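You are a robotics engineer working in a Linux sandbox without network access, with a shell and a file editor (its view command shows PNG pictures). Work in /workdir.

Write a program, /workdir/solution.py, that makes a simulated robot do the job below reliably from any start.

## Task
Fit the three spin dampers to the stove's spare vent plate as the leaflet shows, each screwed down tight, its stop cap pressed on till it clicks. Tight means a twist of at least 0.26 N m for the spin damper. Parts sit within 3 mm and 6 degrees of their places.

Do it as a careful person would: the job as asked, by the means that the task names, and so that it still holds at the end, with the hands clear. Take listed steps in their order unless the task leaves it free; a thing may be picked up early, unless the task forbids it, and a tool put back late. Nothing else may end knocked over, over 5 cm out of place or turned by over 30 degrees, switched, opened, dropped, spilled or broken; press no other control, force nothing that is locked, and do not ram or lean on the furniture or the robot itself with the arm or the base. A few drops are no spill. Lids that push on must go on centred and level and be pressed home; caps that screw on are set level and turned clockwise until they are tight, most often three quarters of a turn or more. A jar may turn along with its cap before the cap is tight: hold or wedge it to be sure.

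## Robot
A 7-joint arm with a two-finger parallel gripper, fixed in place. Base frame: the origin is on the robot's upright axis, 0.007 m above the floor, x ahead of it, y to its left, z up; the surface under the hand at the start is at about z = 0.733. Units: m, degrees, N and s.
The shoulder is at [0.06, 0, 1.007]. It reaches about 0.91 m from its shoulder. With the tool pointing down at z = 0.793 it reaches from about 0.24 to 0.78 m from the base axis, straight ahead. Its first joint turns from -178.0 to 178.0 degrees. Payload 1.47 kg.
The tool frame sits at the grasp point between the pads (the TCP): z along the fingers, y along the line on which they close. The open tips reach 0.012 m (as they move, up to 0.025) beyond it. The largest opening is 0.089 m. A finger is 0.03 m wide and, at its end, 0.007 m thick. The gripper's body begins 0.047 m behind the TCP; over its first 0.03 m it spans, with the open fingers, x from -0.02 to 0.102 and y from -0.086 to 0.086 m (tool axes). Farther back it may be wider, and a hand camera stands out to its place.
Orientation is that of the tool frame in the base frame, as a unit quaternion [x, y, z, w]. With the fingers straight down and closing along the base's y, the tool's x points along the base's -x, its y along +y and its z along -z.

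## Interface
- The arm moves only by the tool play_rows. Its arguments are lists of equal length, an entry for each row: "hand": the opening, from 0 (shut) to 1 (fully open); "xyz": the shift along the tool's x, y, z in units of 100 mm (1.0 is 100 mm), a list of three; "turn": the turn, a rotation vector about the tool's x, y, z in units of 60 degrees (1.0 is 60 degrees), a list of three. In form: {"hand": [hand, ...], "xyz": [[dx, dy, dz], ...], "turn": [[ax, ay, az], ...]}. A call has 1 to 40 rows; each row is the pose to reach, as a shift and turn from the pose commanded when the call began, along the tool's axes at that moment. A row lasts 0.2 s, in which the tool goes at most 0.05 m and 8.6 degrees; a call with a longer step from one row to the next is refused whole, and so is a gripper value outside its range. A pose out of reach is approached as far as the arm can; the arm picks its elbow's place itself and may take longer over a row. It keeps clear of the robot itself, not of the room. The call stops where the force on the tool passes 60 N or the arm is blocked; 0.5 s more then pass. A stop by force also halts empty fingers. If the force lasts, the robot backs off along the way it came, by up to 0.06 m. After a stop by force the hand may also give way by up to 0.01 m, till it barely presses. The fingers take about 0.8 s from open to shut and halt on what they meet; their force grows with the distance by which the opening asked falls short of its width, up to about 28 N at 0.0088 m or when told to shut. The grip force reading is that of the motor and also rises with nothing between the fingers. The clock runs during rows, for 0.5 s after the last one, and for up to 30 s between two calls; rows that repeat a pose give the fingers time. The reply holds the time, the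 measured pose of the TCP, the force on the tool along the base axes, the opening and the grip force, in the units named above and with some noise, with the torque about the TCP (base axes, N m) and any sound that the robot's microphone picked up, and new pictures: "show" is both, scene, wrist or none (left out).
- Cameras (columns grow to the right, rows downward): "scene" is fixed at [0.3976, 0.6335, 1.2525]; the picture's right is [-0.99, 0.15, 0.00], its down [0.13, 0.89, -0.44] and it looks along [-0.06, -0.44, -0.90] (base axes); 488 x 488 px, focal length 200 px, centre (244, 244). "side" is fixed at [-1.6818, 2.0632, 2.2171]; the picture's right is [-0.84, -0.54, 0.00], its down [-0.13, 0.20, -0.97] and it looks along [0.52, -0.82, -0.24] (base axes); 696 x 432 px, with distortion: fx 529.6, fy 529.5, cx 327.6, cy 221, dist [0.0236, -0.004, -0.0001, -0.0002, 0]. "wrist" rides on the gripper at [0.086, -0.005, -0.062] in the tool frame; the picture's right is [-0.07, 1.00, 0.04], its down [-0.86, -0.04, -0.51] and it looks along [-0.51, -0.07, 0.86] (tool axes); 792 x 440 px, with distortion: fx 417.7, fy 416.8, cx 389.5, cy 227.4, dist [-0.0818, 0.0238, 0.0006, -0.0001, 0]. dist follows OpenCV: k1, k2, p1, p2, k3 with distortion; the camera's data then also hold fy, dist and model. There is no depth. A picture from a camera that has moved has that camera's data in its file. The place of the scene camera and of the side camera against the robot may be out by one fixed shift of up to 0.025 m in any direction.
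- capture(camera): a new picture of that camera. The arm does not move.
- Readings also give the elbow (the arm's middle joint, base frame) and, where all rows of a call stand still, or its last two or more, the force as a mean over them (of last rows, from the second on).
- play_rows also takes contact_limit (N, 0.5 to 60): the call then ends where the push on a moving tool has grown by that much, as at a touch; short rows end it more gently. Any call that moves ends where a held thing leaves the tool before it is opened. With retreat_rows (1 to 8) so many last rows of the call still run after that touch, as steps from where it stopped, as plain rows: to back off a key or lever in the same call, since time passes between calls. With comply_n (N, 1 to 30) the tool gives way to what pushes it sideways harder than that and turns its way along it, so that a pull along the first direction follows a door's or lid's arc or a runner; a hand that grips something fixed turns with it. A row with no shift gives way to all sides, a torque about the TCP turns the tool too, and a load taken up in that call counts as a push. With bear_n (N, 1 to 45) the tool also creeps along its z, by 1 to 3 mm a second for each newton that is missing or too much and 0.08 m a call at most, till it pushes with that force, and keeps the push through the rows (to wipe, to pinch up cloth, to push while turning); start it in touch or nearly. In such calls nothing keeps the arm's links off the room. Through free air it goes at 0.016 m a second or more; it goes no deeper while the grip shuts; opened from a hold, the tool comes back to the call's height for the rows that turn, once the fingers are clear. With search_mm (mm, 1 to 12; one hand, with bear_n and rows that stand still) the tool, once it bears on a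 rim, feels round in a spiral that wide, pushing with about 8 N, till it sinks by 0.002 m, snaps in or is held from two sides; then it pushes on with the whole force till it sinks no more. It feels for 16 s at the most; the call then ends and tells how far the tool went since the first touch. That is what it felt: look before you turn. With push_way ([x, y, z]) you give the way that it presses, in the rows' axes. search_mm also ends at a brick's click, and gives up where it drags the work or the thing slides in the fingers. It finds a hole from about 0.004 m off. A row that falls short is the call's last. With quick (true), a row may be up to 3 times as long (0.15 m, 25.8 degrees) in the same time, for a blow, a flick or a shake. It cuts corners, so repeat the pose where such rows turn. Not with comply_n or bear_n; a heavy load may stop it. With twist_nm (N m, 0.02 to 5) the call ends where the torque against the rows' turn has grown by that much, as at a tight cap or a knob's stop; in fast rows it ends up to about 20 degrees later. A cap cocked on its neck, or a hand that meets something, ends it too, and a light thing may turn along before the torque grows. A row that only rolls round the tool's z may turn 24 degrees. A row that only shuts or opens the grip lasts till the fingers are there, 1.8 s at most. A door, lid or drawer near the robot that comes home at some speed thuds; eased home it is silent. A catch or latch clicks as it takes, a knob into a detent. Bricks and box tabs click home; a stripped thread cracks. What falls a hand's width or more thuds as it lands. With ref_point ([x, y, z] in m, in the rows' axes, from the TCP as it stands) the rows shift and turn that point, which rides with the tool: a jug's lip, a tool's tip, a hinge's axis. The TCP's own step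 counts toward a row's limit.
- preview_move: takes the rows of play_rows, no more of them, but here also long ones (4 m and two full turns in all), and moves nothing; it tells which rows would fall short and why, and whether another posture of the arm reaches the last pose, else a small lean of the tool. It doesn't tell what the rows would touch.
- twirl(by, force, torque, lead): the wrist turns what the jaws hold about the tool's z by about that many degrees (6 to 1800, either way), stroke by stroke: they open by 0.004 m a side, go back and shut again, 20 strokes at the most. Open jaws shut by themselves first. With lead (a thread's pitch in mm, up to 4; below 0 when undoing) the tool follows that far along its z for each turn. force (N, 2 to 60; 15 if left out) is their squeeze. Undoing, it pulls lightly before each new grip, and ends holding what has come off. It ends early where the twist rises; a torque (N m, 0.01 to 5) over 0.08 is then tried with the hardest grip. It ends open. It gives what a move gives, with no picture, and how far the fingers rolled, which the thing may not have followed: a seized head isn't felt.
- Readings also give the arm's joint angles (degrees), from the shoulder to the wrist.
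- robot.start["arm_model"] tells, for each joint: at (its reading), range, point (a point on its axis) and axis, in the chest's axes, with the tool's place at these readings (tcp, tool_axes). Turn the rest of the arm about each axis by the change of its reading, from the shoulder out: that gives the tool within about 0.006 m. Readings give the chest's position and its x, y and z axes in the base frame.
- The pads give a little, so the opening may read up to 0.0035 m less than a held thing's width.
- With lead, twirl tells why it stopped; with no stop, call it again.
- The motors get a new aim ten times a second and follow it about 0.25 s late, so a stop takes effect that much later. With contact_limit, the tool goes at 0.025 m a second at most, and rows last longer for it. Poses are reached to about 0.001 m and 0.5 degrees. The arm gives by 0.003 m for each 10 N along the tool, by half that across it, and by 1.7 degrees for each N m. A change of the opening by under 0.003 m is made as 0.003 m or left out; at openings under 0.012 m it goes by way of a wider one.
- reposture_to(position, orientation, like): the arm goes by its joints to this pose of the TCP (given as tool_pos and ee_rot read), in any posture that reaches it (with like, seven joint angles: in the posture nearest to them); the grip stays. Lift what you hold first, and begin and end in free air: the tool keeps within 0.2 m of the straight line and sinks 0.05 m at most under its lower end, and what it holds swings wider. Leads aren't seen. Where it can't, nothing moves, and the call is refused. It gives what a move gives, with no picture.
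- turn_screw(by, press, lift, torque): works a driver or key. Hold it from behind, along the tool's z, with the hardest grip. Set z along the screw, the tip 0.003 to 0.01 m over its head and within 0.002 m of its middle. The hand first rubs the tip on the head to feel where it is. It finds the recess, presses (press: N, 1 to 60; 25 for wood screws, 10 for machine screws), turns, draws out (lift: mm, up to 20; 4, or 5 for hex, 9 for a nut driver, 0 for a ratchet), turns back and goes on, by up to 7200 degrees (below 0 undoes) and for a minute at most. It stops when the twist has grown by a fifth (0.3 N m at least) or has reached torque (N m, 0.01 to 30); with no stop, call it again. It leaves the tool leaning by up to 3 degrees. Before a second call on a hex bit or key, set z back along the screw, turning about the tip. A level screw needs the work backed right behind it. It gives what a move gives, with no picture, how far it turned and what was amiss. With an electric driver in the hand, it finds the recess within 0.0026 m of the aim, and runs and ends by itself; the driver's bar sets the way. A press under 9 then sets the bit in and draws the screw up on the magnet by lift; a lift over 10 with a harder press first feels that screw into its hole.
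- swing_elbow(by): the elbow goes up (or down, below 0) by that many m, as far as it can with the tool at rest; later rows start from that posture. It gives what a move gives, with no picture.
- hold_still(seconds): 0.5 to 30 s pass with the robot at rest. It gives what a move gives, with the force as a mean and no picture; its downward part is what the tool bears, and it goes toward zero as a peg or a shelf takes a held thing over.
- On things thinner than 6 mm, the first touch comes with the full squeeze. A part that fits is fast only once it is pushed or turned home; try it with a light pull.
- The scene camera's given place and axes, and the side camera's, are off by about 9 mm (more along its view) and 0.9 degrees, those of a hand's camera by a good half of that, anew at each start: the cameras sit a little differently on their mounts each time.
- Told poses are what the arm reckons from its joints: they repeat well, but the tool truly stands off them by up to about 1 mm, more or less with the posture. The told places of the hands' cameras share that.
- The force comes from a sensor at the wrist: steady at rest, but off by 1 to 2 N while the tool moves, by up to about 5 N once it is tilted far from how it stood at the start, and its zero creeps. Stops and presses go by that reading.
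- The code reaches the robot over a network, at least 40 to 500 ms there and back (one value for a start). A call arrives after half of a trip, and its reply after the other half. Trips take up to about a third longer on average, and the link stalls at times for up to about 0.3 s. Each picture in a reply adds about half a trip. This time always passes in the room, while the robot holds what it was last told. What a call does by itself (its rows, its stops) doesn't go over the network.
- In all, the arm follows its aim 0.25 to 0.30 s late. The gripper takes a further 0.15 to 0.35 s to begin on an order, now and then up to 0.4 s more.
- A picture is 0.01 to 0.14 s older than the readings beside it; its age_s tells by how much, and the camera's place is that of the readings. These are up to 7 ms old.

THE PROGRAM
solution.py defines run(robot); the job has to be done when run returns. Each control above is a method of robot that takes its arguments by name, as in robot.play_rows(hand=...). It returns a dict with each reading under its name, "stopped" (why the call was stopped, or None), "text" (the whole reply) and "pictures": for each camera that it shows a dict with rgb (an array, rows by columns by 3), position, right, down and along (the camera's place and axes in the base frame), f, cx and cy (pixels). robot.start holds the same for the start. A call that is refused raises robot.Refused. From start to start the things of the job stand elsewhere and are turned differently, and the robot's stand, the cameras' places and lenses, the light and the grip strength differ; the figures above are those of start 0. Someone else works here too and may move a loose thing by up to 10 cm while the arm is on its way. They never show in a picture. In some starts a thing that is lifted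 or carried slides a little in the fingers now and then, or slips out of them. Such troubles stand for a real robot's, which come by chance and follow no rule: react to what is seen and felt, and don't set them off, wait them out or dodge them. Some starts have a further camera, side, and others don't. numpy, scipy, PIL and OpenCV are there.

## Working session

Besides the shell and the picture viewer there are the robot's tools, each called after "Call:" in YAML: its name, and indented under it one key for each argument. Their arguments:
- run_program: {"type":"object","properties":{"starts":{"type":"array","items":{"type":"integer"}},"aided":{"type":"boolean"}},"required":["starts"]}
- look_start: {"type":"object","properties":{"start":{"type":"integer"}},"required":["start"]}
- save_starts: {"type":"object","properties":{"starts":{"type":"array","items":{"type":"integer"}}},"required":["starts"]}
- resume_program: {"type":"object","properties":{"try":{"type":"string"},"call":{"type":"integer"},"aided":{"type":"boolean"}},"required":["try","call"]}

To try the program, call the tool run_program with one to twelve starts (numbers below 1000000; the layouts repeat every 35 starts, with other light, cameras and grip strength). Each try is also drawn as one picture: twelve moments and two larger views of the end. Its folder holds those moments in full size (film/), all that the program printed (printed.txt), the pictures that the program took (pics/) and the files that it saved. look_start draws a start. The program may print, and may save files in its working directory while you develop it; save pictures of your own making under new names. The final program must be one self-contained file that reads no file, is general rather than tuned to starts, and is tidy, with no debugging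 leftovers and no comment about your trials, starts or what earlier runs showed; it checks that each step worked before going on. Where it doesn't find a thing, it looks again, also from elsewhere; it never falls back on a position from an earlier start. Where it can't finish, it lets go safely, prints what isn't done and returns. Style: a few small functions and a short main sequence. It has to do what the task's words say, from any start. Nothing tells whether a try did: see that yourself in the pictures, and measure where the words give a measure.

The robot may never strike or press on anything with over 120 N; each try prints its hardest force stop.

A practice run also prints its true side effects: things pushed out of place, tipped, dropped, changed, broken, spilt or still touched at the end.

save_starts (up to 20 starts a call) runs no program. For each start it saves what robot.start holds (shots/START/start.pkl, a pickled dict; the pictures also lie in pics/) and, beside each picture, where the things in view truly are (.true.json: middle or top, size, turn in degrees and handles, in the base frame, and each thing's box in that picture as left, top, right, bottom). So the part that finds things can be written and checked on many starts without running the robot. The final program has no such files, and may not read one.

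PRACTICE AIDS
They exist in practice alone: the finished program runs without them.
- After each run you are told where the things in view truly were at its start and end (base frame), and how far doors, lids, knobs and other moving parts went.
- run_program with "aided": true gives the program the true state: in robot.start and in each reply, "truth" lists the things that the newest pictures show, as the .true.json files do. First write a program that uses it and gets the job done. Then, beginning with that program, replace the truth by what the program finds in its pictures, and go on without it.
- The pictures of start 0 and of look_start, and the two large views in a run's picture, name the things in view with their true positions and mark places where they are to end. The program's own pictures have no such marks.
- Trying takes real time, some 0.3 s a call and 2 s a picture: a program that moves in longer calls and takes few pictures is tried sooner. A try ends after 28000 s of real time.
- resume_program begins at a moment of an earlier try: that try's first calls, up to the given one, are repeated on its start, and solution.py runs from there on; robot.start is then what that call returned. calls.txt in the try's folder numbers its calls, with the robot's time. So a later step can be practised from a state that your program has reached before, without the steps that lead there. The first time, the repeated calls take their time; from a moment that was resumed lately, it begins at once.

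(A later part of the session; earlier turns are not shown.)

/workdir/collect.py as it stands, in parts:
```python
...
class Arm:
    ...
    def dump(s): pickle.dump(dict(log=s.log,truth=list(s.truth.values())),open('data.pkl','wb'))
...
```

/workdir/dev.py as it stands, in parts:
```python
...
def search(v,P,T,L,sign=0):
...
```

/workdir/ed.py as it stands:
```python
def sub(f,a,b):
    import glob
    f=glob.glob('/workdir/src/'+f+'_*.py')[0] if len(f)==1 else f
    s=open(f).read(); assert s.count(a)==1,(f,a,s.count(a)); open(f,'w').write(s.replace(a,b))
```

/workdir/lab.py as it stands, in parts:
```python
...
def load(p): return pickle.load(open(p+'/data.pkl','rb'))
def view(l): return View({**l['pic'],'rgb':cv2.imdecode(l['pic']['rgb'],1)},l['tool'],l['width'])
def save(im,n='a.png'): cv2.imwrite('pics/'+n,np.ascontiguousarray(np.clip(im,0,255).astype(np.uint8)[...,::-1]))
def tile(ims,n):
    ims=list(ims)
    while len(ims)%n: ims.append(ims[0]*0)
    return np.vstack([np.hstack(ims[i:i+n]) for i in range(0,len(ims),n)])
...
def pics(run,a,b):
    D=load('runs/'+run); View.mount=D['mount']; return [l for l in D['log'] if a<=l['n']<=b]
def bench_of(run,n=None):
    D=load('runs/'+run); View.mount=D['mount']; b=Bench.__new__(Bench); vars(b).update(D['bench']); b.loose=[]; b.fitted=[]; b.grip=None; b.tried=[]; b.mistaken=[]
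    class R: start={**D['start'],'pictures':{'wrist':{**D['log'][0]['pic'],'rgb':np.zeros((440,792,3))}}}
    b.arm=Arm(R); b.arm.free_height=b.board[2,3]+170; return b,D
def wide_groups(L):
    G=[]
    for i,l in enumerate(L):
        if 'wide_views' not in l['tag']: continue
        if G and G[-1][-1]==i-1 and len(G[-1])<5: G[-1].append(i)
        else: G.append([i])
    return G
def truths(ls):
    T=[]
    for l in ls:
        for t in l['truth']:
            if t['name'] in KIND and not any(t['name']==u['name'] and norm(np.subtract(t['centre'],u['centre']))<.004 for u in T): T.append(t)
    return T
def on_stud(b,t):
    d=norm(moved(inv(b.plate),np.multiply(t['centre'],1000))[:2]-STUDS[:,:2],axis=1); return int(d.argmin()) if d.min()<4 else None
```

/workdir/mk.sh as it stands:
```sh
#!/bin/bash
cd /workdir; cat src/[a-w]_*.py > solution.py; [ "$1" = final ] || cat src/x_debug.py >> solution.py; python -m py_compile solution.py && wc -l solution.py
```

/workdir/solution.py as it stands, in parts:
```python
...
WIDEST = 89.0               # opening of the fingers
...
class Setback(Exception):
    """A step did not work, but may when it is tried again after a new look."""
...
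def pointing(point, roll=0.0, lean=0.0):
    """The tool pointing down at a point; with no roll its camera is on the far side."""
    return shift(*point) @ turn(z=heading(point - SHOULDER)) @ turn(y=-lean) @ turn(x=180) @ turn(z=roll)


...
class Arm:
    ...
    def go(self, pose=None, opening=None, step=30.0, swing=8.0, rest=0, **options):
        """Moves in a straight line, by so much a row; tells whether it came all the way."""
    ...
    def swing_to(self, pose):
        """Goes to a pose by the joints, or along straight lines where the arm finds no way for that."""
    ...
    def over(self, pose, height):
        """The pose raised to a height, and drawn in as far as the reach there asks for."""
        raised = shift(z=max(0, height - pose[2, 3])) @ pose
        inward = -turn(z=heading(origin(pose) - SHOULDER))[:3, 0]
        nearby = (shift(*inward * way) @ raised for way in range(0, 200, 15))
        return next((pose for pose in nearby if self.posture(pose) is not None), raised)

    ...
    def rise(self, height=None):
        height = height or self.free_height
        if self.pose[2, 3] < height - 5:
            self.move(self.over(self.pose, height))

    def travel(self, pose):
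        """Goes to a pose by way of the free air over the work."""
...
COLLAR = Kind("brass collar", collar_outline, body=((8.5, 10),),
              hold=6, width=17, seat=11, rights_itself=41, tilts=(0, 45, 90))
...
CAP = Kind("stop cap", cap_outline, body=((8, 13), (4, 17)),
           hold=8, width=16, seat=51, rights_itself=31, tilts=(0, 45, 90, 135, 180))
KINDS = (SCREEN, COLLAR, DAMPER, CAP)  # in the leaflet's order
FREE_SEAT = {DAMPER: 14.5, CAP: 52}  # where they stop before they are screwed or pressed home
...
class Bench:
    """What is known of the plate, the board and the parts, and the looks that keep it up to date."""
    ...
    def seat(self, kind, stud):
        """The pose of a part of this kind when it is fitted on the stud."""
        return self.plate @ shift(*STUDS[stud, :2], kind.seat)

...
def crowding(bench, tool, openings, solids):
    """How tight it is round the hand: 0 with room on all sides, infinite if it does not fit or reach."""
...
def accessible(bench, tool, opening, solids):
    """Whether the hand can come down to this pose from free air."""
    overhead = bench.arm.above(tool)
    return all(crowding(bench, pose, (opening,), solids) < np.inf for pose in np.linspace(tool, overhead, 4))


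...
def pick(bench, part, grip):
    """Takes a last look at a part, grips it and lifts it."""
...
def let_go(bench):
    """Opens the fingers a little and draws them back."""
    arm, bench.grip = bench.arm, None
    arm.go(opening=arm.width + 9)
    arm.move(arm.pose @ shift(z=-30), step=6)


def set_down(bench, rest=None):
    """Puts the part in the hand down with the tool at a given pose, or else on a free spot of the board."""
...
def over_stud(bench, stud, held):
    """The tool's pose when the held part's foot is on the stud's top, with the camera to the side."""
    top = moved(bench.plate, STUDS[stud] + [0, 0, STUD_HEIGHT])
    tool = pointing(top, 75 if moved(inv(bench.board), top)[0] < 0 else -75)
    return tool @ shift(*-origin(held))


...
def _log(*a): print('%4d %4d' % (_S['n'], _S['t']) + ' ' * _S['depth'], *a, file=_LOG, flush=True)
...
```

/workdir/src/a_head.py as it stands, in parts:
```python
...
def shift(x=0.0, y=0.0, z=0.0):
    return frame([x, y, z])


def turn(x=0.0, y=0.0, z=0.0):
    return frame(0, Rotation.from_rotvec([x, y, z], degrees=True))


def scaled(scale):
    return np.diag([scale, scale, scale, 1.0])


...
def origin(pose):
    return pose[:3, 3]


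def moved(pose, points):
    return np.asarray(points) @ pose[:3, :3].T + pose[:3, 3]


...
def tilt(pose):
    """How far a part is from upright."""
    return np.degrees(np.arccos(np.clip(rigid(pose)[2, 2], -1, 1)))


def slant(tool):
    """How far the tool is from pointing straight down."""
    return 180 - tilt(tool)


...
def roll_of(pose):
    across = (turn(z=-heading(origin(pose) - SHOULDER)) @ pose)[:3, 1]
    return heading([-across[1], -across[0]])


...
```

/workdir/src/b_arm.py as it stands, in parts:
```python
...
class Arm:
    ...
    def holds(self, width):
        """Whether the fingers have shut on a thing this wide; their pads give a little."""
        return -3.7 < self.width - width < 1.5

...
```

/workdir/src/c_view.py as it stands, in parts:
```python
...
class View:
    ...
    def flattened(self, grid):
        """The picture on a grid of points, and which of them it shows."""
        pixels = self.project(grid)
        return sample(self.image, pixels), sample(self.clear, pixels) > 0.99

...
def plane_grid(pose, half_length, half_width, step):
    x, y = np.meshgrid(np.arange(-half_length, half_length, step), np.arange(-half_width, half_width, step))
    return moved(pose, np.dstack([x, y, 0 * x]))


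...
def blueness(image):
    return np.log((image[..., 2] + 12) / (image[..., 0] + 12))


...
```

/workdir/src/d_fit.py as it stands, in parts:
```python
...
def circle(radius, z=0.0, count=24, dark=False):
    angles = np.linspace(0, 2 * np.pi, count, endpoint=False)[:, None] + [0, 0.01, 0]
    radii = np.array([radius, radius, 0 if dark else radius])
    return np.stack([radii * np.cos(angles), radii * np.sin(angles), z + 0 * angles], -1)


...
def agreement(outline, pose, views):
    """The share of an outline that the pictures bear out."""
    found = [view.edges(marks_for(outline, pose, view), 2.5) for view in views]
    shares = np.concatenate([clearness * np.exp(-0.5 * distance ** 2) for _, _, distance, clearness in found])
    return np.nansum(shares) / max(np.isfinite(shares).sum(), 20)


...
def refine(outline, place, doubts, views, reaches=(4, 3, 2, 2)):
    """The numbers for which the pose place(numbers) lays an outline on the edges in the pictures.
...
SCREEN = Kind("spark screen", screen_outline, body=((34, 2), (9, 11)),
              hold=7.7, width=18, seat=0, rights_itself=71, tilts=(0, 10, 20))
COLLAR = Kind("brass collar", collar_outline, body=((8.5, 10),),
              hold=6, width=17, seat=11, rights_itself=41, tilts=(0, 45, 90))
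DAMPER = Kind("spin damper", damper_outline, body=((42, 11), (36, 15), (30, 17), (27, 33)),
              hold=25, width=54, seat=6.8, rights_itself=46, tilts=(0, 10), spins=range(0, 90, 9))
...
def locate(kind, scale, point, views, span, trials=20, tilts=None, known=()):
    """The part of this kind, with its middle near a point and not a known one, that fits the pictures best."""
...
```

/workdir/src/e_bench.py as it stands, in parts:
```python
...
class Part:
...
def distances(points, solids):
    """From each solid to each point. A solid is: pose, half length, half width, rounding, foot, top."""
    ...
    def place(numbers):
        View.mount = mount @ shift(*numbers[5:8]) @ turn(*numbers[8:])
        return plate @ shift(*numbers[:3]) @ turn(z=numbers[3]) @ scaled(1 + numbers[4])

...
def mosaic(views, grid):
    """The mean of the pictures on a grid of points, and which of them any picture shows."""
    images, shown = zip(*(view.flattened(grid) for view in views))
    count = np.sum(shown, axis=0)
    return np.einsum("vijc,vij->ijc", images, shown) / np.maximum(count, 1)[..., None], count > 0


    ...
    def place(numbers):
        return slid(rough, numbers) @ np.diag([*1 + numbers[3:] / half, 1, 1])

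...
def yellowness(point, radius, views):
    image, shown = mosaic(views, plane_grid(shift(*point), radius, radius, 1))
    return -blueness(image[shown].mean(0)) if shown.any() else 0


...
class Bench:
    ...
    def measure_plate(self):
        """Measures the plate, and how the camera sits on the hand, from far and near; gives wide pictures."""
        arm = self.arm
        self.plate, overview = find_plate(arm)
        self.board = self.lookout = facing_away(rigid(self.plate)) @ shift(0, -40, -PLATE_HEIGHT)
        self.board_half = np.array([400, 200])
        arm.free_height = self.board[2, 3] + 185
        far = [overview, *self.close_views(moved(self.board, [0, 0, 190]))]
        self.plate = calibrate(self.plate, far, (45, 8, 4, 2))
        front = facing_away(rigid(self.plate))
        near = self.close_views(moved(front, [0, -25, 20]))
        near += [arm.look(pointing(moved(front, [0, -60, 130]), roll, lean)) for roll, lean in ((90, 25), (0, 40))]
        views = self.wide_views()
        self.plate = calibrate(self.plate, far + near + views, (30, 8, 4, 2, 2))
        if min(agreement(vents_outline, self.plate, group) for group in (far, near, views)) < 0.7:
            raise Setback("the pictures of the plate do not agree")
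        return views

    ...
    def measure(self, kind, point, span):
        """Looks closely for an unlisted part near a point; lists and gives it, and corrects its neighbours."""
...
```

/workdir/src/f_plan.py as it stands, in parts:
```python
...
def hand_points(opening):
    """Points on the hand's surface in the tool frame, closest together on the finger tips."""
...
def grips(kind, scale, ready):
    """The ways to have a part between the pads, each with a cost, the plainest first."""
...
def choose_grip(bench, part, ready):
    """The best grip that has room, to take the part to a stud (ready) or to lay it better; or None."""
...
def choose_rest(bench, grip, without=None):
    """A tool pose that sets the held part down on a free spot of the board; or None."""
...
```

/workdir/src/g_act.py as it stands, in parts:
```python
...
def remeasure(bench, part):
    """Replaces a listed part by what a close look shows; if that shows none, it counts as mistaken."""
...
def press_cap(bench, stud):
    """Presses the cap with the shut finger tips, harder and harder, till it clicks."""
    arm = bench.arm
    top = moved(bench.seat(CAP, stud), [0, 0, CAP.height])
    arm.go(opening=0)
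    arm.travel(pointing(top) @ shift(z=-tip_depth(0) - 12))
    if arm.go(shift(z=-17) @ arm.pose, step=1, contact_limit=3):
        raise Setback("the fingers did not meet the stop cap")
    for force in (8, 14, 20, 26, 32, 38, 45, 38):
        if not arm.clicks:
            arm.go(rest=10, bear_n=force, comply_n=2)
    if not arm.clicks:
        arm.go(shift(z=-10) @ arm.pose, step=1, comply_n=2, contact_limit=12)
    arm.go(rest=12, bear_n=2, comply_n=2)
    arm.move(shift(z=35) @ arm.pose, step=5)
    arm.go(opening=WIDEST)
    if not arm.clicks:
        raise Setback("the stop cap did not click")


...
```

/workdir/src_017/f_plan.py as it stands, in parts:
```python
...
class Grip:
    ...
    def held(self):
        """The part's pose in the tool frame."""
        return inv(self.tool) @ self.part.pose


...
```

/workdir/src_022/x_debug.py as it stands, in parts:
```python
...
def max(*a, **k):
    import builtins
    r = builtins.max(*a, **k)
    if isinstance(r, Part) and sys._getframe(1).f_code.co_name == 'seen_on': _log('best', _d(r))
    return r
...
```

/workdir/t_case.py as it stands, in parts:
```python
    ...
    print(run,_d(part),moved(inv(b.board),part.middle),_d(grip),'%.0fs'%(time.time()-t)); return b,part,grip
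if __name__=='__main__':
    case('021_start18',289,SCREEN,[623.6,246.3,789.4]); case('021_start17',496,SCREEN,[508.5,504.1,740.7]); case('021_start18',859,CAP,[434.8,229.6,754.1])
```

```bash
cd /workdir && cat > t_col.py <<'E'
exec(open('lab.py').read())
import sys
R=[]
for run in sorted(sum((glob.glob('runs/'+r+'_*') for r in sys.argv[1:]),[])):
    run=run[5:]
    try: b,D=bench_of(run)
    except Exception as e: continue
    L=D['log']; G=[('w',g) for g in wide_groups(L)[:3]]
    i=0
    while i<len(L)-2:
        if all('measure' in L[j]['tag'] and 'close_views' in L[j]['tag'] for j in (i,i+1,i+2)): G.append(('c',[i,i+1,i+2])); i+=3
        else: i+=1
    first=[view(L[i]) for i in G[0][1]]
    plate0=next(l['plate'] for l in L[G[0][1][-1]+1:] if l['plate'] is not None)
    def patch(p,r,vs):
        im,sh=mosaic(vs,plane_grid(shift(*p),r,r,1)); return im[sh]
    ref=dict(plate=patch(origin(plate0),40,first).mean(0))
    im,sh=mosaic(first,plane_grid(b.board,*b.board_half,4)); ref['board']=np.median(im[sh],0)
    for tag,g in G:
        T=[t for t in truths([L[i] for i in g]) if t['name'] in ('brass collar','stop cap') and on_stud(b,t) is None]
        if tag=='c': T=[t for t in T if norm(np.multiply(t['centre'],1000)-moved(L[g[1]]['tool'],[0,0,125]))<15]
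        if not T: continue
        vs=[view(L[i]) for i in g]
        for t in T:
            p=np.multiply(t['centre'],1000); grid=plane_grid(shift(*p),12,12,1)
            R.append(dict(run=run,tag=tag,n=L[g[0]]['n'],kind=t['name'].split()[1],tilt=t['tilt'],p=p,ref=ref,views=[(*v.flattened(grid),origin(v.pose)) for v in vs]))
pickle.dump(R,open('col.pkl','wb'))
E
time python t_col.py 017 019 021 022 023 && cat > t_col2.py <<'E'
exec(open('lab.py').read())
R=pickle.load(open('col.pkl','rb'))
def mean(r,k=6):
    im=np.array([v[0] for v in r['views']])[:,12-k:12+k,12-k:12+k]; sh=np.array([v[1] for v in r['views']])[:,12-k:12+k,12-k:12+k]; return im[sh]
def report(f,full=False):
    A={}
    for r in R: A.setdefault((r['run'],r['tag'],r['kind']),[]).append(f(r))
    for tag in 'wc':
        lo=sorted((round(float(min(v)),2),k[0].replace('_start','/')) for k,v in A.items() if k[1:]==(tag,'collar')); hi=sorted((round(float(max(v)),2),k[0].replace('_start','/')) for k,v in A.items() if k[1:]==(tag,'cap'))
        print(' ',tag,'collar min',*['%.2f(%s)'%x for x in lo[:4]],'med %.2f'%lo[len(lo)//2][0],'| cap max',*['%.2f(%s)'%x for x in hi[-4:]],'med %.2f'%hi[len(hi)//2][0])
if __name__=='__main__':
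    print('now'); report(lambda r: blueness(r['ref']['plate'])-blueness(mean(r).mean(0)))
    print('red'); report(lambda r: np.log((mean(r).mean(0)[0]+12)/(r['ref']['plate'][0]+12)))
    print('pct70'); report(lambda r: blueness(r['ref']['plate'])+np.percentile(-blueness(mean(r)),70))
E
python t_col2.py
```

```text
now
  w collar min 0.15(019/5) 0.17(019/12) 0.38(023/13) 0.38(023/6) med 0.52 | cap max 0.03(022/52) 0.03(023/11) 0.04(022/51) 0.06(019/12) med -0.01
  c collar min 0.54(023/14) 0.55(023/13) 0.58(019/5) 0.59(019/9) med 0.66 | cap max 0.00(022/51) 0.02(019/12) 0.02(023/11) 0.03(022/52) med -0.02
red
  w collar min -0.19(022/38) -0.18(022/55) -0.16(023/11) -0.14(017/33) med -0.01 | cap max -0.37(023/6) -0.33(022/51) -0.33(022/57) -0.11(021/3) med -0.45
  c collar min -0.30(017/15) -0.24(022/55) -0.20(019/33) -0.20(021/17) med -0.06 | cap max -0.37(022/42) -0.34(022/51) -0.34(023/10) -0.16(021/3) med -0.47
pct70
  w collar min 0.53(019/5) 0.56(019/12) 0.57(023/14) 0.58(023/13) med 0.70 | cap max 0.08(019/33) 0.08(022/51) 0.09(019/12) 0.09(023/11) med 0.03
  c collar min 0.60(023/14) 0.61(023/13) 0.64(019/5) 0.67(019/9) med 0.75 | cap max 0.04(019/12) 0.05(019/9) 0.06(022/52) 0.07(023/11) med 0.01
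real	0m8.525s
user	0m7.902s
sys	0m0.456s
```

```bash
cd /workdir && cat > t_col3.py <<'E'
__name__='x'; exec(open('t_col2.py').read())
def px(r,dx,dy,k=6):
    s=np.s_[:,12-k+dy:12+k+dy,12-k+dx:12+k+dx]
    return np.array([v[0] for v in r['views']])[s][np.array([v[1] for v in r['views']])[s]]
for d in (2,4):
  for name,f in (('mean',lambda p:-blueness(p.mean(0))),('p50',lambda p:np.percentile(-blueness(p),50)),('p60',lambda p:np.percentile(-blueness(p),60)),('p70',lambda p:np.percentile(-blueness(p),70)),('dark',lambda p:np.median(-blueness(p[p[:,2]<=np.median(p[:,2])])))):
    A={}
    for r in R:
        v=[blueness(r['ref']['plate'])+f(px(r,*o)) for o in ((d,0),(-d,0),(0,d),(0,-d))]; A.setdefault((r['tag'],r['kind']),[]).extend(v)
    print(d,name,*['%s collar>%.2f cap<%.2f'%(t,min(A[t,'collar']),max(A[t,'cap'])) for t in 'wc'])
E
python t_col3.py
```

```text
2 mean w collar>0.12 cap<0.08 c collar>0.50 cap<0.06
2 p50 w collar>0.18 cap<0.08 c collar>0.53 cap<0.05
2 p60 w collar>0.32 cap<0.10 c collar>0.57 cap<0.08
2 p70 w collar>0.44 cap<0.13 c collar>0.59 cap<0.12
2 dark w collar>0.49 cap<0.12 c collar>0.27 cap<0.10
4 mean w collar>0.07 cap<0.11 c collar>0.33 cap<0.09
4 p50 w collar>0.05 cap<0.11 c collar>0.44 cap<0.10
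4 p60 w collar>0.15 cap<0.15 c collar>0.54 cap<0.12
4 p70 w collar>0.28 cap<0.18 c collar>0.57 cap<0.14
4 dark w collar>0.35 cap<0.14 c collar>0.25 cap<0.12
```

```bash
cd /workdir && python - <<'E'
from ed import sub
sub('e','''def yellowness(point, radius, views):
    image, shown = mosaic(views, plane_grid(shift(*point), radius, radius, 1))
    return -blueness(image[shown].mean(0)) if shown.any() else 0
''','''def yellowness(point, radius, views):
    """How yellow the yellower pixels round a point are."""
    patches = [view.flattened(plane_grid(shift(*point), radius, radius, 1)) for view in views]
    pixels = np.vstack([image[shown] for image, shown in patches])
    return np.percentile(-blueness(pixels), 70) if len(pixels) else 0
''')
E
python - <<'E'
exec(open('lab.py').read())
R=pickle.load(open('col.pkl','rb')); ref={r['run']:-blueness(r['ref']['plate']) for r in R}
d=[]
for run in ref:
    b,D=bench_of(run); L=D['log']; g=wide_groups(L)[0]; plate0=next(l['plate'] for l in L[g[-1]+1:] if l['plate'] is not None)
    d.append(yellowness(origin(plate0),40,[view(L[i]) for i in g])-ref[run])
print('grey p70-mean',min(d),np.median(d),max(d))
b,D=bench_of('023_start21'); V=[view(l) for l in pics('023_start21',629,634)]
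pose=shift(251,659,764+16.5*b.scale)@turn(x=180)@scaled(b.scale)
np.set_printoptions(precision=2)
for r,z,dark in ((42,0,0),(39,0,0),(9.5,14,0),(4.15,14,1)):
    o=lambda eye: circle(1,0,48,dark); place=lambda n: pose@shift(n[0],n[1],z+n[2])@scaled(r+n[3])
    n=refine(o,place,[5,5,5,2],V,(4,3,2,2)); print(r,z,n,agreement(o,place(n),V))
E
```

```text
grey p70-mean 0.02093074345345758 0.02792432153278621 0.04504132840383096
42 0 [-0.54 -0.61  0.04 -0.  ] 0.9004747942781837
39 0 [-0.6  -0.59 -0.04 -0.12] 0.9060760668110233
9.5 14 [-0.52 -0.62  0.33  0.04] 0.9671766502234623
4.15 14 [-0.52 -0.63  0.31 -0.05] 0.987794170640735
```

```bash
cd /workdir && python - <<'E'
from ed import sub
sub('e','self.grey + 0.28','self.grey + 0.22')
sub('d','''    if eye[2] > 33:
''','''    if eye[2] < -0.4 * norm(eye[:2]):
        return np.vstack([circle(42, 0, 48), circle(39, 0, 48), circle(9.5, 14.3), circle(4.15, 14.3, dark=True)])
    if eye[2] > 33:
''')
sub('d','''    spins: tuple = (0,)   # turns about its axis at which it looks different
''','''    tumbles: tuple = ()   # how else it may lie after a fall
    spins: tuple = (0,)   # turns about its axis at which its top looks different
    hollow: float = 0     # how far a finger tip can reach into its foot
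''')
sub('d','''rights_itself=71, tilts=(0, 10, 20))''','''rights_itself=71, tilts=(0, 10, 20), tumbles=range(30, 181, 15))''')
sub('d','''              hold=25, width=54, seat=6.8, rights_itself=46, tilts=(0, 10), spins=range(0, 90, 9))
''','''              hold=25, width=54, seat=6.8, rights_itself=62, tilts=(0, 10, 20), tumbles=(30, 45, 150, 165, 180),
              spins=range(0, 90, 9), hollow=9)
''')
sub('d','''    for angle, spin in product(tilts, kind.spins):
        spacing = 60 if angle < 30 else 30 if kind.small else 15
        for way in range(0, 360, spacing) if angle % 180 else [0]:
''','''    for angle in tilts:
        spacing = 60 if angle < 30 else 30 if kind.small else 15
        for way, spin in product(range(0, 360, spacing) if angle % 180 else [0], kind.spins if angle < 90 else [0]):
''')
sub('e','''        if part.agreement < 0.65 and kind is SCREEN:
            tumbled = locate(kind, self.scale, point, views, 36, tilts=range(30, 181, 15), known=known)
''','''        if part.agreement < 0.65 and kind.tumbles:
            tumbled = locate(kind, self.scale, point, views, 36, tilts=kind.tumbles, known=known)
''')
sub('e','''                other.pose = closer.pose if closer.agreement > 0.57 else other.pose
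''','''                if closer.agreement > max(0.57, agreement(other.kind.outline, other.pose, views)):
                    other.pose = closer.pose
''')
sub('e','''    @property
    def solids(self):
        return [(self.pose, 0, 0, radius, 0, height) for radius, height in self.kind.body]
''','''    def solids(self, foot=0):
        return [(self.pose, 0, 0, radius, foot, height) for radius, height in self.kind.body]

    def sweeps(self, other, way):
        """Whether this part's edges would run into another if it went up (way 1) or down (-1)."""
        edges = moved(self.pose, self.kind.rims * [0.85, 0.85, 1])
        path = np.vstack([edges + [0, 0, way * lift] for lift in range(4, 40, 2)])
        return distances(path, other.solids()).min() == 0

    def lies_on(self, other):
        return other is not self and (self.sweeps(other, -1) or other.sweeps(self, 1))
''')
sub('e','for solid in part.solids]','for solid in part.solids()]')
sub('f','''        if distances(hand_points(round(width * scale + 4)), Part(kind, held).solids).min() > 0.8:
''','''        if distances(hand_points(round(width * scale + 4)), Part(kind, held).solids(kind.hollow)).min() > 0.8:
''')
sub('f','''    if kind.small:
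''','''    if kind.hollow:
        walls = shift(0, kind.radius - 2, 2), shift(0, 2 - kind.radius, 2)
        options += [(20, wall @ turn(y=lean), 4) for wall, lean in product(walls, range(-70, 71, 5))]
    if kind.small:
''')
sub('f','''    winged = part.kind is DAMPER
''','''    winged = part.kind is DAMPER and tilt(part.pose) < 90
''')
sub('g','''    if not (arm.holds(grip.width) if grip.ready else arm.width > 6):
''','''    if not (arm.holds(grip.width) if grip.ready else arm.width > min(6, grip.width / 4)):
''')
sub('g','''        part = remeasure(bench, part)
''','''        part = remeasure(bench, part)
        on_top = next((other for other in bench.loose if other.lies_on(part) and not part.lies_on(other)), None)
        part = remeasure(bench, on_top) if on_top else part
''')
E
cat > t_flip.py <<'E'
exec(open('lab.py').read())
b,D=bench_of('023_start21'); L=D['log']; b.plate=L[-1]['plate']
for a,z,p in ((305,312,[238.2,647.6,752.4]),(465,472,[238.2,647.6,752.4]),(629,634,[258.5,651.6,778.7]),(656,662,[252.,662.1,750.4])):
    V=[view(l) for l in pics('023_start21',a+1,z)][-3:]; b.close_views=lambda p:V; t=time.time()
    b.loose=[Part(DAMPER,shift(321.5,654.8,763.4-16.5*b.scale)@scaled(b.scale))] if a<500 else []
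    part=b.measure(DAMPER,np.array(p),30); print(a,part.middle,round(tilt(part.pose)),round(part.agreement,2),'%.0fs'%(time.time()-t),[(part.lies_on(o),o.lies_on(part)) for o in b.loose[:-1]])
    if a in (465,656):
        t=time.time(); g=choose_grip(b,part,True) or choose_grip(b,part,False)
        if g: r=choose_rest(b,g,part); print('  ready',g.ready,'slant %.0f roll %.0f pitch %d'%(slant(g.tool),roll_of(g.tool),g.pitch),'held',origin(g.held),'lean %.0f'%tilt(g.held),'rest tilt %.0f'%tilt(r@g.held),origin(r),'roll %.0f'%roll_of(r),'%.0fs'%(time.time()-t))
        else: print('  none')
print([(round(c),round(tilt(g.held)*np.sign(g.held[0,2])),g.pitch,origin(g.held).round().tolist()) for c,g in grips(DAMPER,b.scale,False) if g.width<9 and c<1e9 and g.held[1,3]>0][:16])
E
python t_flip.py
```

```text
305 [259.4 651.5 779.5] 24 0.65 4s [(np.True_, np.False_)]
465 [259.8 651.5 779.2] 24 0.66 4s [(np.True_, np.False_)]
  ready True slant 24 roll -7 pitch 0 held [ 0.  -0.  43.1] lean 180 rest tilt 0 [603.3 207.2 791.2] roll -0 0s
629 [250.4 659.6 764. ] 180 0.92 8s []
656 [250.5 659.5 764.4] 180 0.91 8s []
  ready False slant 50 roll 153 pitch 70 held [  9.4 -40.8  19.3] lean 50 rest tilt 60 [222.5 573.5 783. ] roll 28 4s
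[(76, 70, 55, [9.0, 41.0, 20.0]), (80, 70, 55, [9.0, 41.0, 21.0]), (82, 65, 55, [9.0, 41.0, 20.0]), (83, 70, 55, [11.0, 41.0, 20.0]), (87, 65, 55, [9.0, 41.0, 21.0]), (87, 70, 55, [11.0, 41.0, 21.0]), (90, 65, 55, [11.0, 41.0, 20.0]), (90, 60, 60, [9.0, 41.0, 20.0]), (94, 65, 55, [11.0, 41.0, 21.0]), (94, 60, 60, [9.0, 41.0, 21.0]), (97, 60, 60, [11.0, 41.0, 20.0]), (97, 55, 65, [9.0, 41.0, 19.0]), (101, 60, 60, [11.0, 41.0, 21.0]), (102, 55, 65, [9.0, 41.0, 21.0]), (104, 55, 65, [11.0, 41.0, 19.0]), (104, 50, 70, [9.0, 41.0, 19.0])]
```

```bash
cd /workdir && python - <<'E'
from ed import sub
sub('f','''    opening: float = None    # before it shuts
''','''    opening: float = None    # before it shuts

    @property
    def retreat(self):
        """How far the fingers draw back to be clear of the part; from inside its rim that is farther."""
        return 85 if self.kind.hollow and tilt(self.held) < 90 else 30
''')
sub('f','''        if (room[index] > radius + 5 and crowding(bench, tool, (opening,), solids) < 6
                and accessible(bench, tool, opening, solids)):
''','''        if (room[index] > radius + 5 and crowding(bench, tool, (opening,), solids) < 6
                and all(accessible(bench, tool @ shift(z=-way), opening, solids) for way in (0, grip.retreat))):
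''')
sub('g','''def let_go(bench):
''','''def let_go(bench, retreat=30):
''')
sub('g','shift(z=-30), step=6)','shift(z=-retreat), step=6)')
sub('g','''    bench.loose.append(Part(grip.kind, arm.pose @ grip.held))
    let_go(bench)
''','''    bench.loose.append(Part(grip.kind, arm.pose @ grip.held))
    let_go(bench, grip.retreat)
''')
E
cat > src/x_drop2.py <<'E'


_thread_on = thread_on
_rng = np.random.default_rng(); _drops = {}
PLAN = {0: 'dd', 1: 'dd', 2: 'oddo'}
def overturn(bench):
    global grips
    set_down(bench); part = remeasure(bench, bench.loose[-1]); real = grips
    opts = [(0, replace(g, pitch=-40)) for c, g in real(DAMPER, bench.scale, False) if g.width > 30 and 94 < tilt(turn(x=180) @ turn(y=-40) @ g.held) < 106]
    grips = lambda *a: opts
    g = choose_grip(bench, part, False); grips = real
    if g is None: raise Setback('no overturn')
    pick(bench, part, g); rest = choose_rest(bench, g); bench.arm.travel(shift(z=12) @ rest); bench.arm.go(rest, step=1.5, contact_limit=4)
    bench.arm.go(opening=WIDEST); bench.grip = None; bench.arm.go(bench.arm.pose @ shift(z=-70), step=6); _log('DROP', 'over turn', 0)
def thread_on(bench, stud):
    arm, kind = bench.arm, bench.grip.kind
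    n = _drops.get(stud, 0)
    if kind is DAMPER and n < len(PLAN[stud]):
        _drops[stud] = n + 1
        if PLAN[stud][n] == 'o':
            overturn(bench); raise Setback('drop')
        arm.rise(); top = over_stud(bench, stud, bench.grip.held); top[2, 3] = arm.free_height
        u = _rng.choice([_rng.uniform(0, 0.4), _rng.uniform(0, 1), _rng.uniform(0.7, 1)])
        p = origin(arm.pose) * (1 - u) + u * origin(top)
        arm.swing_to(arm.over(pointing(p, roll_of(top)), p[2])); arm.go(opening=WIDEST); arm.go(opening=0); _log('DROP', kind.name, u)
        raise Setback('drop')
    return _thread_on(bench, stud)
def screw_down(bench, part, stud): bench.twists[stud] = 0
_seen_on = seen_on
def seen_on(bench, kind, stud):
    part = _seen_on(bench, kind, stud)
    if part: part.pose = bench.seat(kind, stud)
    return part
_wide = Bench.wide_views
def _w(self, aside=0):
    r = _wide(self, aside); _log('TRUE', sorted({(tuple(np.round(moved(inv(self.plate), np.multiply(t['centre'], 1000))).astype(int).tolist()), t['tilt']) for l in _PICS[-5:] for t in l['truth'] if t['name'] == 'spin damper'})); return r
Bench.wide_views = _w
DAMPER = replace(DAMPER, seat=14); KINDS = (SCREEN, COLLAR, DAMPER); FREE_SEAT = {DAMPER: 14.5, CAP: 52}
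E
./mk.sh && cat src/x_drop2.py >> solution.py && python -m py_compile solution.py
```

```text
1497 solution.py
```

Call:
run_program:
  starts: [21,14,10,11]
  aided: true

```text
start 21: the program ran to its end; ended at 2309 s after 1027 calls; force stops 0; side effects: dp bell0 on the floor; picture: runs/024_start21/film.png
truly, at the start (base frame, m): vent plate middle [0.456, 0.455, 0.791], turned -49.0 degrees; spark screen middle [0.549, 0.136, 0.753], turned 97.0 degrees; spark screen middle [0.608, 0.294, 0.753], turned 148.0 degrees; brass collar middle [0.398, 0.383, 0.752], turned -81.0 degrees; spark screen middle [0.708, 0.188, 0.753], turned -132.0 degrees; spin damper middle [0.162, 0.58, 0.764], turned -25.0 degrees; stop cap middle [0.338, 0.374, 0.756], turned 83.0 degrees; spin damper middle [0.312, 0.652, 0.764], turned 7.0 degrees; stop cap middle [0.384, 0.332, 0.756], turned 147.0 degrees; spin damper middle [0.223, 0.7, 0.764], turned 94.0 degrees; stop cap middle [0.446, 0.256, 0.756], turned 77.0 degrees; damper parts board middle [0.427, 0.43, 0.741], turned -49.0 degrees
truly, at the end (base frame, m): vent plate middle [0.457, 0.454, 0.791], turned -49.0 degrees; spark screen middle [0.528, 0.373, 0.779], turned 170.0 degrees; spark screen middle [0.387, 0.535, 0.779], turned -148.0 degrees; brass collar middle [0.527, 0.373, 0.79], turned -2.0 degrees; spark screen middle [0.457, 0.454, 0.779], turned -16.0 degrees; brass collar middle [0.457, 0.455, 0.79], turned -39.0 degrees; spin damper middle [0.202, 0.526, 0.012], turned 87.0 degrees; stop cap middle [0.338, 0.374, 0.756], turned 83.0 degrees; spin damper middle [0.387, 0.535, 0.806], turned -107.0 degrees; stop cap middle [0.384, 0.332, 0.756], turned 147.0 degrees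; spin damper middle [0.407, 0.393, 0.773], turned -72.0 degrees; damper parts board middle [0.427, 0.43, 0.741], turned -49.0 degrees; damper leaflet middle [0.687, 0.538, 0.868], turned -45.0 degrees
truly, parts that move: brown mailer right outer wall turns from 90 (shut) to 0 (open) degrees: -0 at the start, -0 to -0 on the way, -0 at the end; brown mailer front wall turns from 90 (shut) to 0 (open) degrees: 0 at the start, 0 to 0 on the way, 0 at the end; brown mailer right inner wall turns from 90 (shut) to 0 (open) degrees: 0 at the start, 0 to 0 on the way, 0 at the end; brown mailer left outer wall turns from 90 (shut) to 0 (open) degrees: -0 at the start, -0 to -0 on the way, -0 at the end; brown mailer left front ear turns from 90 (shut) to 0 (open) degrees: -0 at the start, -0 to -0 on the way, -0 at the end; brown mailer left inner wall turns from 90 (shut) to 0 (open) degrees: 0 at the start, 0 to 0 on the way, 0 at the end
Not done: one stud's spin damper and all that goes over it, because no loose spin damper is to be seen.
Not done: one stud's spin damper and all that goes over it, because no loose spin damper is to be seen.
Done: damper 1 is tight at 0.00 N m and its cap has clicked on.
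fitted 7 ['the fingers did not get the brass ', 'drop', 'the part slipped out of the finger', 'drop', 'a spin damper is not where it seem', 'a spin damper is not where it seem']

start 14: the program ran to its end; ended at 1681 s after 760 calls; force stops 0; side effects: dp bell1 was dropped, not set down; dp bell2 was dropped, not set down; picture: runs/024_start14/film.png
truly, at the start (base frame, m): vent plate middle [0.417, 0.388, 0.789], turned -39.0 degrees; spark screen middle [0.545, 0.077, 0.748], turned -160.0 degrees; spark screen middle [0.586, 0.247, 0.751], turned 61.0 degrees; brass collar middle [0.325, 0.284, 0.751], turned 34.0 degrees; spark screen middle [0.691, 0.137, 0.75], turned -77.0 degrees; brass collar middle [0.389, 0.304, 0.751], turned 34.0 degrees; spin damper middle [0.11, 0.458, 0.762], turned -150.0 degrees; stop cap middle [0.358, 0.296, 0.754], turned 64.0 degrees; spin damper middle [0.255, 0.549, 0.762], turned 119.0 degrees; stop cap middle [0.402, 0.267, 0.754], turned -95.0 degrees; spin damper middle [0.17, 0.654, 0.759], turned 15.0 degrees; stop cap middle [0.476, 0.128, 0.743], turned 57.0 degrees; damper parts board middle [0.394, 0.359, 0.74], turned -39.0 degrees
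truly, at the end (base frame, m): vent plate middle [0.417, 0.388, 0.789], turned -39.0 degrees; spark screen middle [0.417, 0.388, 0.777], turned 85.0 degrees; brass collar middle [0.417, 0.387, 0.788], turned 117.0 degrees; spin damper middle [0.395, 0.31, 0.773], turned -146.0 degrees; stop cap middle [0.338, 0.287, 0.754], turned 55.0 degrees; spin damper middle [0.335, 0.454, 0.803], turned -106.0 degrees; spin damper middle [0.499, 0.321, 0.803], turned 112.0 degrees; damper parts board middle [0.394, 0.359, 0.74], turned -39.0 degrees; damper leaflet middle [0.495, 0.624, 0.867], turned -40.0 degrees
Not done: one stud's spin damper and all that goes over it, because no loose spin damper is to be seen.
Done: damper 1 is tight at 0.00 N m and its cap has clicked on.
Done: damper 2 is tight at 0.00 N m and its cap has clicked on.
fitted 8 ['drop', 'drop', 'drop', 'drop', 'a spin damper is not where it seem', 'a spin damper is not where it seem']

start 10: the program ran to its end; ended at 2281 s after 1060 calls; force stops 0; side effects: none; picture: runs/024_start10/film.png
truly, at the start (base frame, m): vent plate middle [0.454, 0.55, 0.792], turned -39.0 degrees; spark screen middle [0.701, 0.268, 0.755], turned -135.0 degrees; brass collar middle [0.237, 0.684, 0.754], turned 23.0 degrees; spark screen middle [0.676, 0.364, 0.755], turned 39.0 degrees; brass collar middle [0.391, 0.469, 0.754], turned -48.0 degrees; spark screen middle [0.62, 0.195, 0.755], turned -128.0 degrees; brass collar middle [0.422, 0.377, 0.754], turned -114.0 degrees; spin damper middle [0.248, 0.572, 0.766], turned 34.0 degrees; stop cap middle [0.375, 0.43, 0.758], turned 135.0 degrees; spin damper middle [0.287, 0.737, 0.766], turned -75.0 degrees; stop cap middle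 [0.326, 0.492, 0.758], turned -170.0 degrees; spin damper middle [0.138, 0.704, 0.766], turned 92.0 degrees; stop cap middle [0.486, 0.324, 0.758], turned 138.0 degrees
truly, at the end (base frame, m): vent plate middle [0.454, 0.55, 0.792], turned -39.0 degrees; spark screen middle [0.535, 0.484, 0.781], turned -81.0 degrees; spark screen middle [0.371, 0.616, 0.781], turned 105.0 degrees; spark screen middle [0.453, 0.551, 0.781], turned 167.0 degrees; spin damper middle [0.536, 0.485, 0.806], turned -149.0 degrees; stop cap middle [0.375, 0.43, 0.758], turned 135.0 degrees; spin damper middle [0.372, 0.616, 0.806], turned -12.0 degrees; stop cap middle [0.326, 0.492, 0.758], turned -170.0 degrees; spin damper middle [0.441, 0.531, 0.821], turned -146.0 degrees; stop cap middle [0.486, 0.324, 0.758], turned 138.0 degrees; damper parts board middle [0.447, 0.507, 0.743], turned -45.0 degrees; damper leaflet middle [0.703, 0.645, 0.87], turned -37.0 degrees
truly, parts that move: brown mailer left outer wall turns from 90 (shut) to 0 (open) degrees: -0 at the start, -0 to -0 on the way, -0 at the end; brown mailer front wall turns from 90 (shut) to 0 (open) degrees: 0 at the start, 0 to 0 on the way, 0 at the end; brown mailer left inner wall turns from 90 (shut) to 0 (open) degrees: -0 at the start, -0 to -0 on the way, -0 at the end; brown mailer left front ear turns from 90 (shut) to 0 (open) degrees: -0 at the start, -0 to -0 on the way, -0 at the end
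Not done: one stud's spin damper and all that goes over it, because no loose spin damper is to be seen.
Done: damper 1 is tight at 0.00 N m and its cap has clicked on.
Done: damper 2 is tight at 0.00 N m and its cap has clicked on.
fitted 8 ['drop', 'drop', 'a spin damper is not where it seem', 'drop', 'a spin damper is not where it seem', 'a spin damper is not where it seem']

start 11: the program ran to its end; ended at 1865 s after 929 calls; force stops 0; side effects: none; picture: runs/024_start11/film.png
truly, at the start (base frame, m): vent plate middle [0.509, 0.363, 0.807], turned -44.0 degrees; spark screen middle [0.611, 0.063, 0.767], turned 148.0 degrees; brass collar middle [0.313, 0.279, 0.755], turned -45.0 degrees; spark screen middle [0.703, 0.203, 0.767], turned 155.0 degrees; brass collar middle [0.444, 0.249, 0.766], turned -14.0 degrees; spark screen middle [0.769, 0.137, 0.767], turned 119.0 degrees; brass collar middle [0.378, 0.355, 0.766], turned -1.0 degrees; spin damper middle [0.228, 0.389, 0.775], turned -132.0 degrees; stop cap middle [0.361, 0.281, 0.759], turned 113.0 degrees; spin damper middle [0.336, 0.527, 0.778], turned -165.0 degrees; stop cap middle [0.479, 0.237, 0.77], turned -33.0 degrees; spin damper middle [0.23, 0.604, 0.778], turned 58.0 degrees; stop cap middle [0.4, 0.228, 0.759], turned -146.0 degrees
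truly, at the end (base frame, m): vent plate middle [0.509, 0.363, 0.807], turned -44.0 degrees; spark screen middle [0.51, 0.363, 0.795], turned -133.0 degrees; spin damper middle [0.59, 0.284, 0.821], turned 103.0 degrees; spin damper middle [0.232, 0.543, 0.778], turned -161.0 degrees; spin damper middle [0.429, 0.442, 0.821], turned -24.0 degrees; damper parts board middle [0.482, 0.335, 0.755], turned -44.0 degrees
Not done: one stud's spin damper and all that goes over it, because the spin damper has been moved.
Done: damper 1 is tight at 0.00 N m and its cap has clicked on.
Done: damper 2 is tight at 0.00 N m and its cap has clicked on.
fitted 8 ['the fingers did not get the spark ', 'drop', 'drop', 'drop', 'a spin damper is not where it seem', 'a spin damper is not where it seem']
```

```bash
cd /workdir; cat > t_out.py <<'E'
import sys,re,glob
for p in sorted(glob.glob(f'runs/{sys.argv[1]}_start*')):
    prev=set(); o=[]
    for l in open(p+'/log.txt'):
        w=l.split()
        if 'TRUE' in l:
            cur=set(eval(l.split('TRUE')[1])); new=[c for c in cur if not any(max(abs(a-b) for a,b in zip(c[0],q[0]))<3 and abs(c[1]-q[1])<3 for q in prev)]
            new=[c for c in new if not(abs(c[0][1])<3 and c[0][2]>25 and c[1]<3)]
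            if prev and new: o.append('%s %s'%(w[0],str(new).replace(' ','')))
            prev|=cur
        elif 'DROP' in l: o.append('\n  %s DROP %s %.1f'%(w[0],w[4],float(w[5])))
        elif '>pick damper' in l: o.append('%s pick %s %s'%(w[0],re.search(r' (t\d+) q',l).group(1),re.search(r'lean\d+ slant\d+',l).group(0)))
        elif 'SETBACK' in l and 'drop' not in l:
            t='!'+' '.join(w[4:])[-22:]
            if sum(x.endswith(t) for x in o[-4:])<1: o.append(w[0]+' '+t)
    print(p[9:],'; '.join(o))
E
python t_out.py 024
```

```text
start10 
  307 DROP damper 0.0; 324 [((296,-88,-10),0),((-329,-87,-10),0)]; 
  352 DROP damper 0.9; 369 [((-78,-6,41),47)]; 383 ! where it seemed to be; 
  450 DROP damper 0.8; 467 [((3,-23,45),46)]; 
  518 DROP damper 0.1; 535 [((-141,-99,-7),4)]; 549 ! where it seemed to be; 643 !n damper is to be seen
start11 54 !t get the spark screen; 
  323 DROP damper 0.1; 340 [((-211,-3,-7),4)]; 
  368 DROP damper 0.9; 385 [((-196,-14,-10),177)]; 
  452 DROP damper 0.6; 469 [((-7,-72,6),26)]; 483 ! where it seemed to be; 
  521 DROP damper 0.0; 538 [((3,-72,6),26)]; 631 !n damper is to be seen; 665 ! damper has been moved; 
  759 DROP turn 0.0; 772 [((-301,-61,-11),180)]
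start14 
  283 DROP damper 0.7; 300 [((-220,5,-10),0)]; 
  328 DROP damper 0.2; 345 [((-202,4,-6),5)]; 
  412 DROP damper 1.0; 429 [((32,-74,1),140)]; 
  461 DROP damper 0.0; 478 [((-382,53,-14),10)]; 535 ! where it seemed to be; 576 !n damper is to be seen
start21 148 [((-330,-15,-10),0)]; 165 !t get the brass collar; 
  321 DROP damper 0.9; 338 [((-271,35,-10),0),((-199,-63,-10),180)]; 363 !ped out of the fingers; 380 [((-264,24,-10),0)]; 
  447 DROP damper 0.5; 464 [((-216,-143,-746),180)]; 478 ! where it seemed to be; 541 [((-247,-93,-10),0)]; 
  577 DROP damper 1.0; 594 [((14,-77,-1),136)]; 608 !n damper is to be seen; 636 ! where it seemed to be
```

```bash
cd /workdir && cat > lq.sh <<'E'
#!/bin/bash
python /workdir/lg.py $1 $2 $3 $4 q | grep -v "best \|seen_on\|follow_plate\|>survey\| plate \[\|<settle\|>recover\|\. cap\|TRUE\|<measure\|<choose_grip" | sed 's/spin damper//; s/!!SETBACK/!!/' | cut -c1-140 | head -${5:-30}
E
chmod +x lq.sh; grep -c ">pick damper" runs/024_start10/log.txt; ./lq.sh 024 10 369 450; echo; ./lq.sh 024 10 467 560 16
```

```text
0
369 . damper@[142.6 687.6 766.1] t1 q0.69 err[-0.4 -0.4 0.1] tt0
369 . damper@[247.2 571.3 764.9] t3 q0.63 err[-0.8 -0.7 -1.1] tt0
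376 >find_strays 
376 >measure  [630.9 294.3 754.8] 30
383 <locate damper@[606.1 264.5 763.9] t21 q0.04
383 <locate damper@[599.9 254.6 750.3] t154 q0.06
383 !! measure a  is not where it seemed to be
383 >measure  [401.8 585. 792.3] 30
391 <locate damper@[398.4 585.8 815.] t10 q0.36 err[9.4 -8.2 -2.] tt47
391 <locate damper@[388.7 594.4 816.7] t46 q0.61 err[-0.3 0.4 -0.3] tt47
391 >measure  [388.7 594.4 816.7] 28.000
397 <locate damper@[392.9 586. 810.4] t9 q0.45 err[3.9 -8. -6.6] tt47
397 <locate damper@[388.7 594.5 816.6] t47 q0.61 err[-0.3 0.5 -0.4] tt47
397 >pick damper@[388.7 594.5 816.6] t47 q0.61 err[-0.3 0.5 -0.4] tt47 grip lean0 slant47 roll-96 mid[0. -0. 26.3] w54 open68 pitch0
407 >thread_on 0
429 >fit  1 0
429 >measure  [142.6 687.6 766.1] 28.000
436 <locate damper@[142.9 688. 765.1] t0 q0.73 err[-0.1 -0. -0.9] tt0
436 >pick damper@[142.9 688. 765.1] t0 q0.73 err[-0.1 -0. -0.9] tt0 grip lean0 slant0 roll75 mid[0. -0. 26.3] w54 open68 pitch0
450 DROP  0.761141713003297
450 !! fit drop

467 . damper@[247.2 571.3 764.7] t2 q0.65 err[-0.8 -0.7 -1.3] tt0
474 >find_strays 
474 >measure  [630.9 294.3 754.8] 30
481 <locate damper@[609. 264.5 765.1] t18 q0.04
481 <locate damper@[599.1 254.9 749.2] t156 q0.06
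481 !! measure a  is not where it seemed to be
481 >measure  [148.3 683.6 754.8] 30
489 <locate damper@[125.2 679. 741.4] t31 q0.18
489 <locate damper@[119.4 689.1 735.7] t60 q0.39
489 !! measure a  is not where it seemed to be
489 >measure  [412.4 574.4 792.3] 30
497 <locate damper@[421.5 587.2 779.3] t11 q0.32
497 <locate damper@[435.8 546.2 812.6] t46 q0.34
497 !! measure a  is not where it seemed to be
497 >measure  [247.2 571.3 764.7] 28.000
504 <locate damper@[247.5 571.8 765.3] t1 q0.72 err[-0.5 -0.2 -0.7] tt0
```

```bash
cd /workdir && sed -i "s/'>pick damper' in l/'>pick  damper' in l/" t_out.py && python t_out.py 024 | grep -v "^start10" | tail -12 | sed 's/; [0-9]* pick t[0-9] lean0 slant[0-9]//g'; ./lq.sh 024 11 645 740 30;  python - <<'E'
exec(open('lab.py').read())
L=[l for l in pics('024_start11',640,930) if 'pick' in l['tag']]; print([l['n'] for l in L])
save(tile([cv2.resize(255*(view(l).image/255)**.7,None,fx=.6,fy=.6) for l in (L[0],L[1],L[-2],L[-1])],2))
E
```

```text
  452 DROP damper 0.6; 469 [((-7,-72,6),26)]; 483 ! where it seemed to be; 507 pick t26 lean0 slant26; 
  521 DROP damper 0.0; 538 [((3,-72,6),26)]; 576 pick t25 lean0 slant25; 615 ! where it seemed to be; 631 !n damper is to be seen; 659 pick t177 lean130 slant48; 665 ! damper has been moved; 692 pick t177 lean130 slant48; 741 pick t1 lean55 slant55; 
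  759 DROP turn 0.0; 772 [((-301,-61,-11),180)]; 786 pick t180 lean125 slant55; 792 ! damper has been moved; 819 pick t180 lean125 slant55; 852 pick t180 lean125 slant55; 885 pick t180 lean125 slant55; 918 pick t180 lean125 slant55; 924 ! damper has been moved
start14 269 pick t1 lean0 slant1; 
  283 DROP damper 0.7; 300 [((-220,5,-10),0)]; 
  328 DROP damper 0.2; 345 [((-202,4,-6),5)]; 
  412 DROP damper 1.0; 429 [((32,-74,1),140)]; 447 pick t12 lean0 slant12; 
  461 DROP damper 0.0; 478 [((-382,53,-14),10)]; 496 pick t10 lean0 slant10; 535 ! where it seemed to be; 576 !n damper is to be seen
start21 148 [((-330,-15,-10),0)]; 165 !t get the brass collar; 
  321 DROP damper 0.9; 338 [((-271,35,-10),0),((-199,-63,-10),180)]; 363 !ped out of the fingers; 380 [((-264,24,-10),0)]; 
  447 DROP damper 0.5; 464 [((-216,-143,-746),180)]; 478 ! where it seemed to be; 501 pick t180 lean125 slant55; 541 [((-247,-93,-10),0)]; 
  577 DROP damper 1.0; 594 [((14,-77,-1),136)]; 608 ! where it seemed to be; 608 !n damper is to be seen
645 . damper@[346.5 508.4 765.2] t22 q0.45
652 >measure  [346.5 508.4 765.2] 28.000
659 <locate damper@[347.4 500.9 764.3] t5 q0.44 err[0.4 -0.1 -14.7] tt177
659 <locate damper@[346.4 501.7 779.8] t177 q0.87 err[-0.6 0.7 0.8] tt177
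659 >pick damper@[346.4 501.7 779.8] t177 q0.87 err[-0.6 0.7 0.8] tt177 grip lean130 slant48 roll144 mid[23. -43.1 30.7] w4 open18 pitch70
665 !! pick the  has been moved
668 >fit  2 2
678 . damper@[346.6 508.4 765.2] t22 q0.45
685 >measure  [346.6 508.4 765.2] 28.000
692 <locate damper@[347.6 500.8 764.5] t5 q0.43 err[0.6 -0.2 -14.5] tt177
692 <locate damper@[346.3 501.7 780.] t177 q0.83 err[-0.7 0.7 1.] tt177
692 >pick damper@[346.3 501.7 780.] t177 q0.83 err[-0.7 0.7 1.] tt177 grip lean130 slant48 roll142 mid[23. -43.1 30.7] w4 open18 pitch70
702 >set_down
709 >measure  [252.3 518.8 810.4] 28.000
717 <locate damper@[220.6 493.8 778.1] t1 q0.77 err[-0.4 0.8 0.1] tt0
717 >pick damper@[220.6 493.8 778.1] t1 q0.77 err[-0.4 0.8 0.1] tt0 grip lean0 slant1 roll17 mid[0. -0. 26.2] w58 open72 pitch0
726 >set_down
733 >measure  [252.3 518.8 780.1] 28.000
[665, 698, 722, 747, 792, 825, 858, 891, 924]
```

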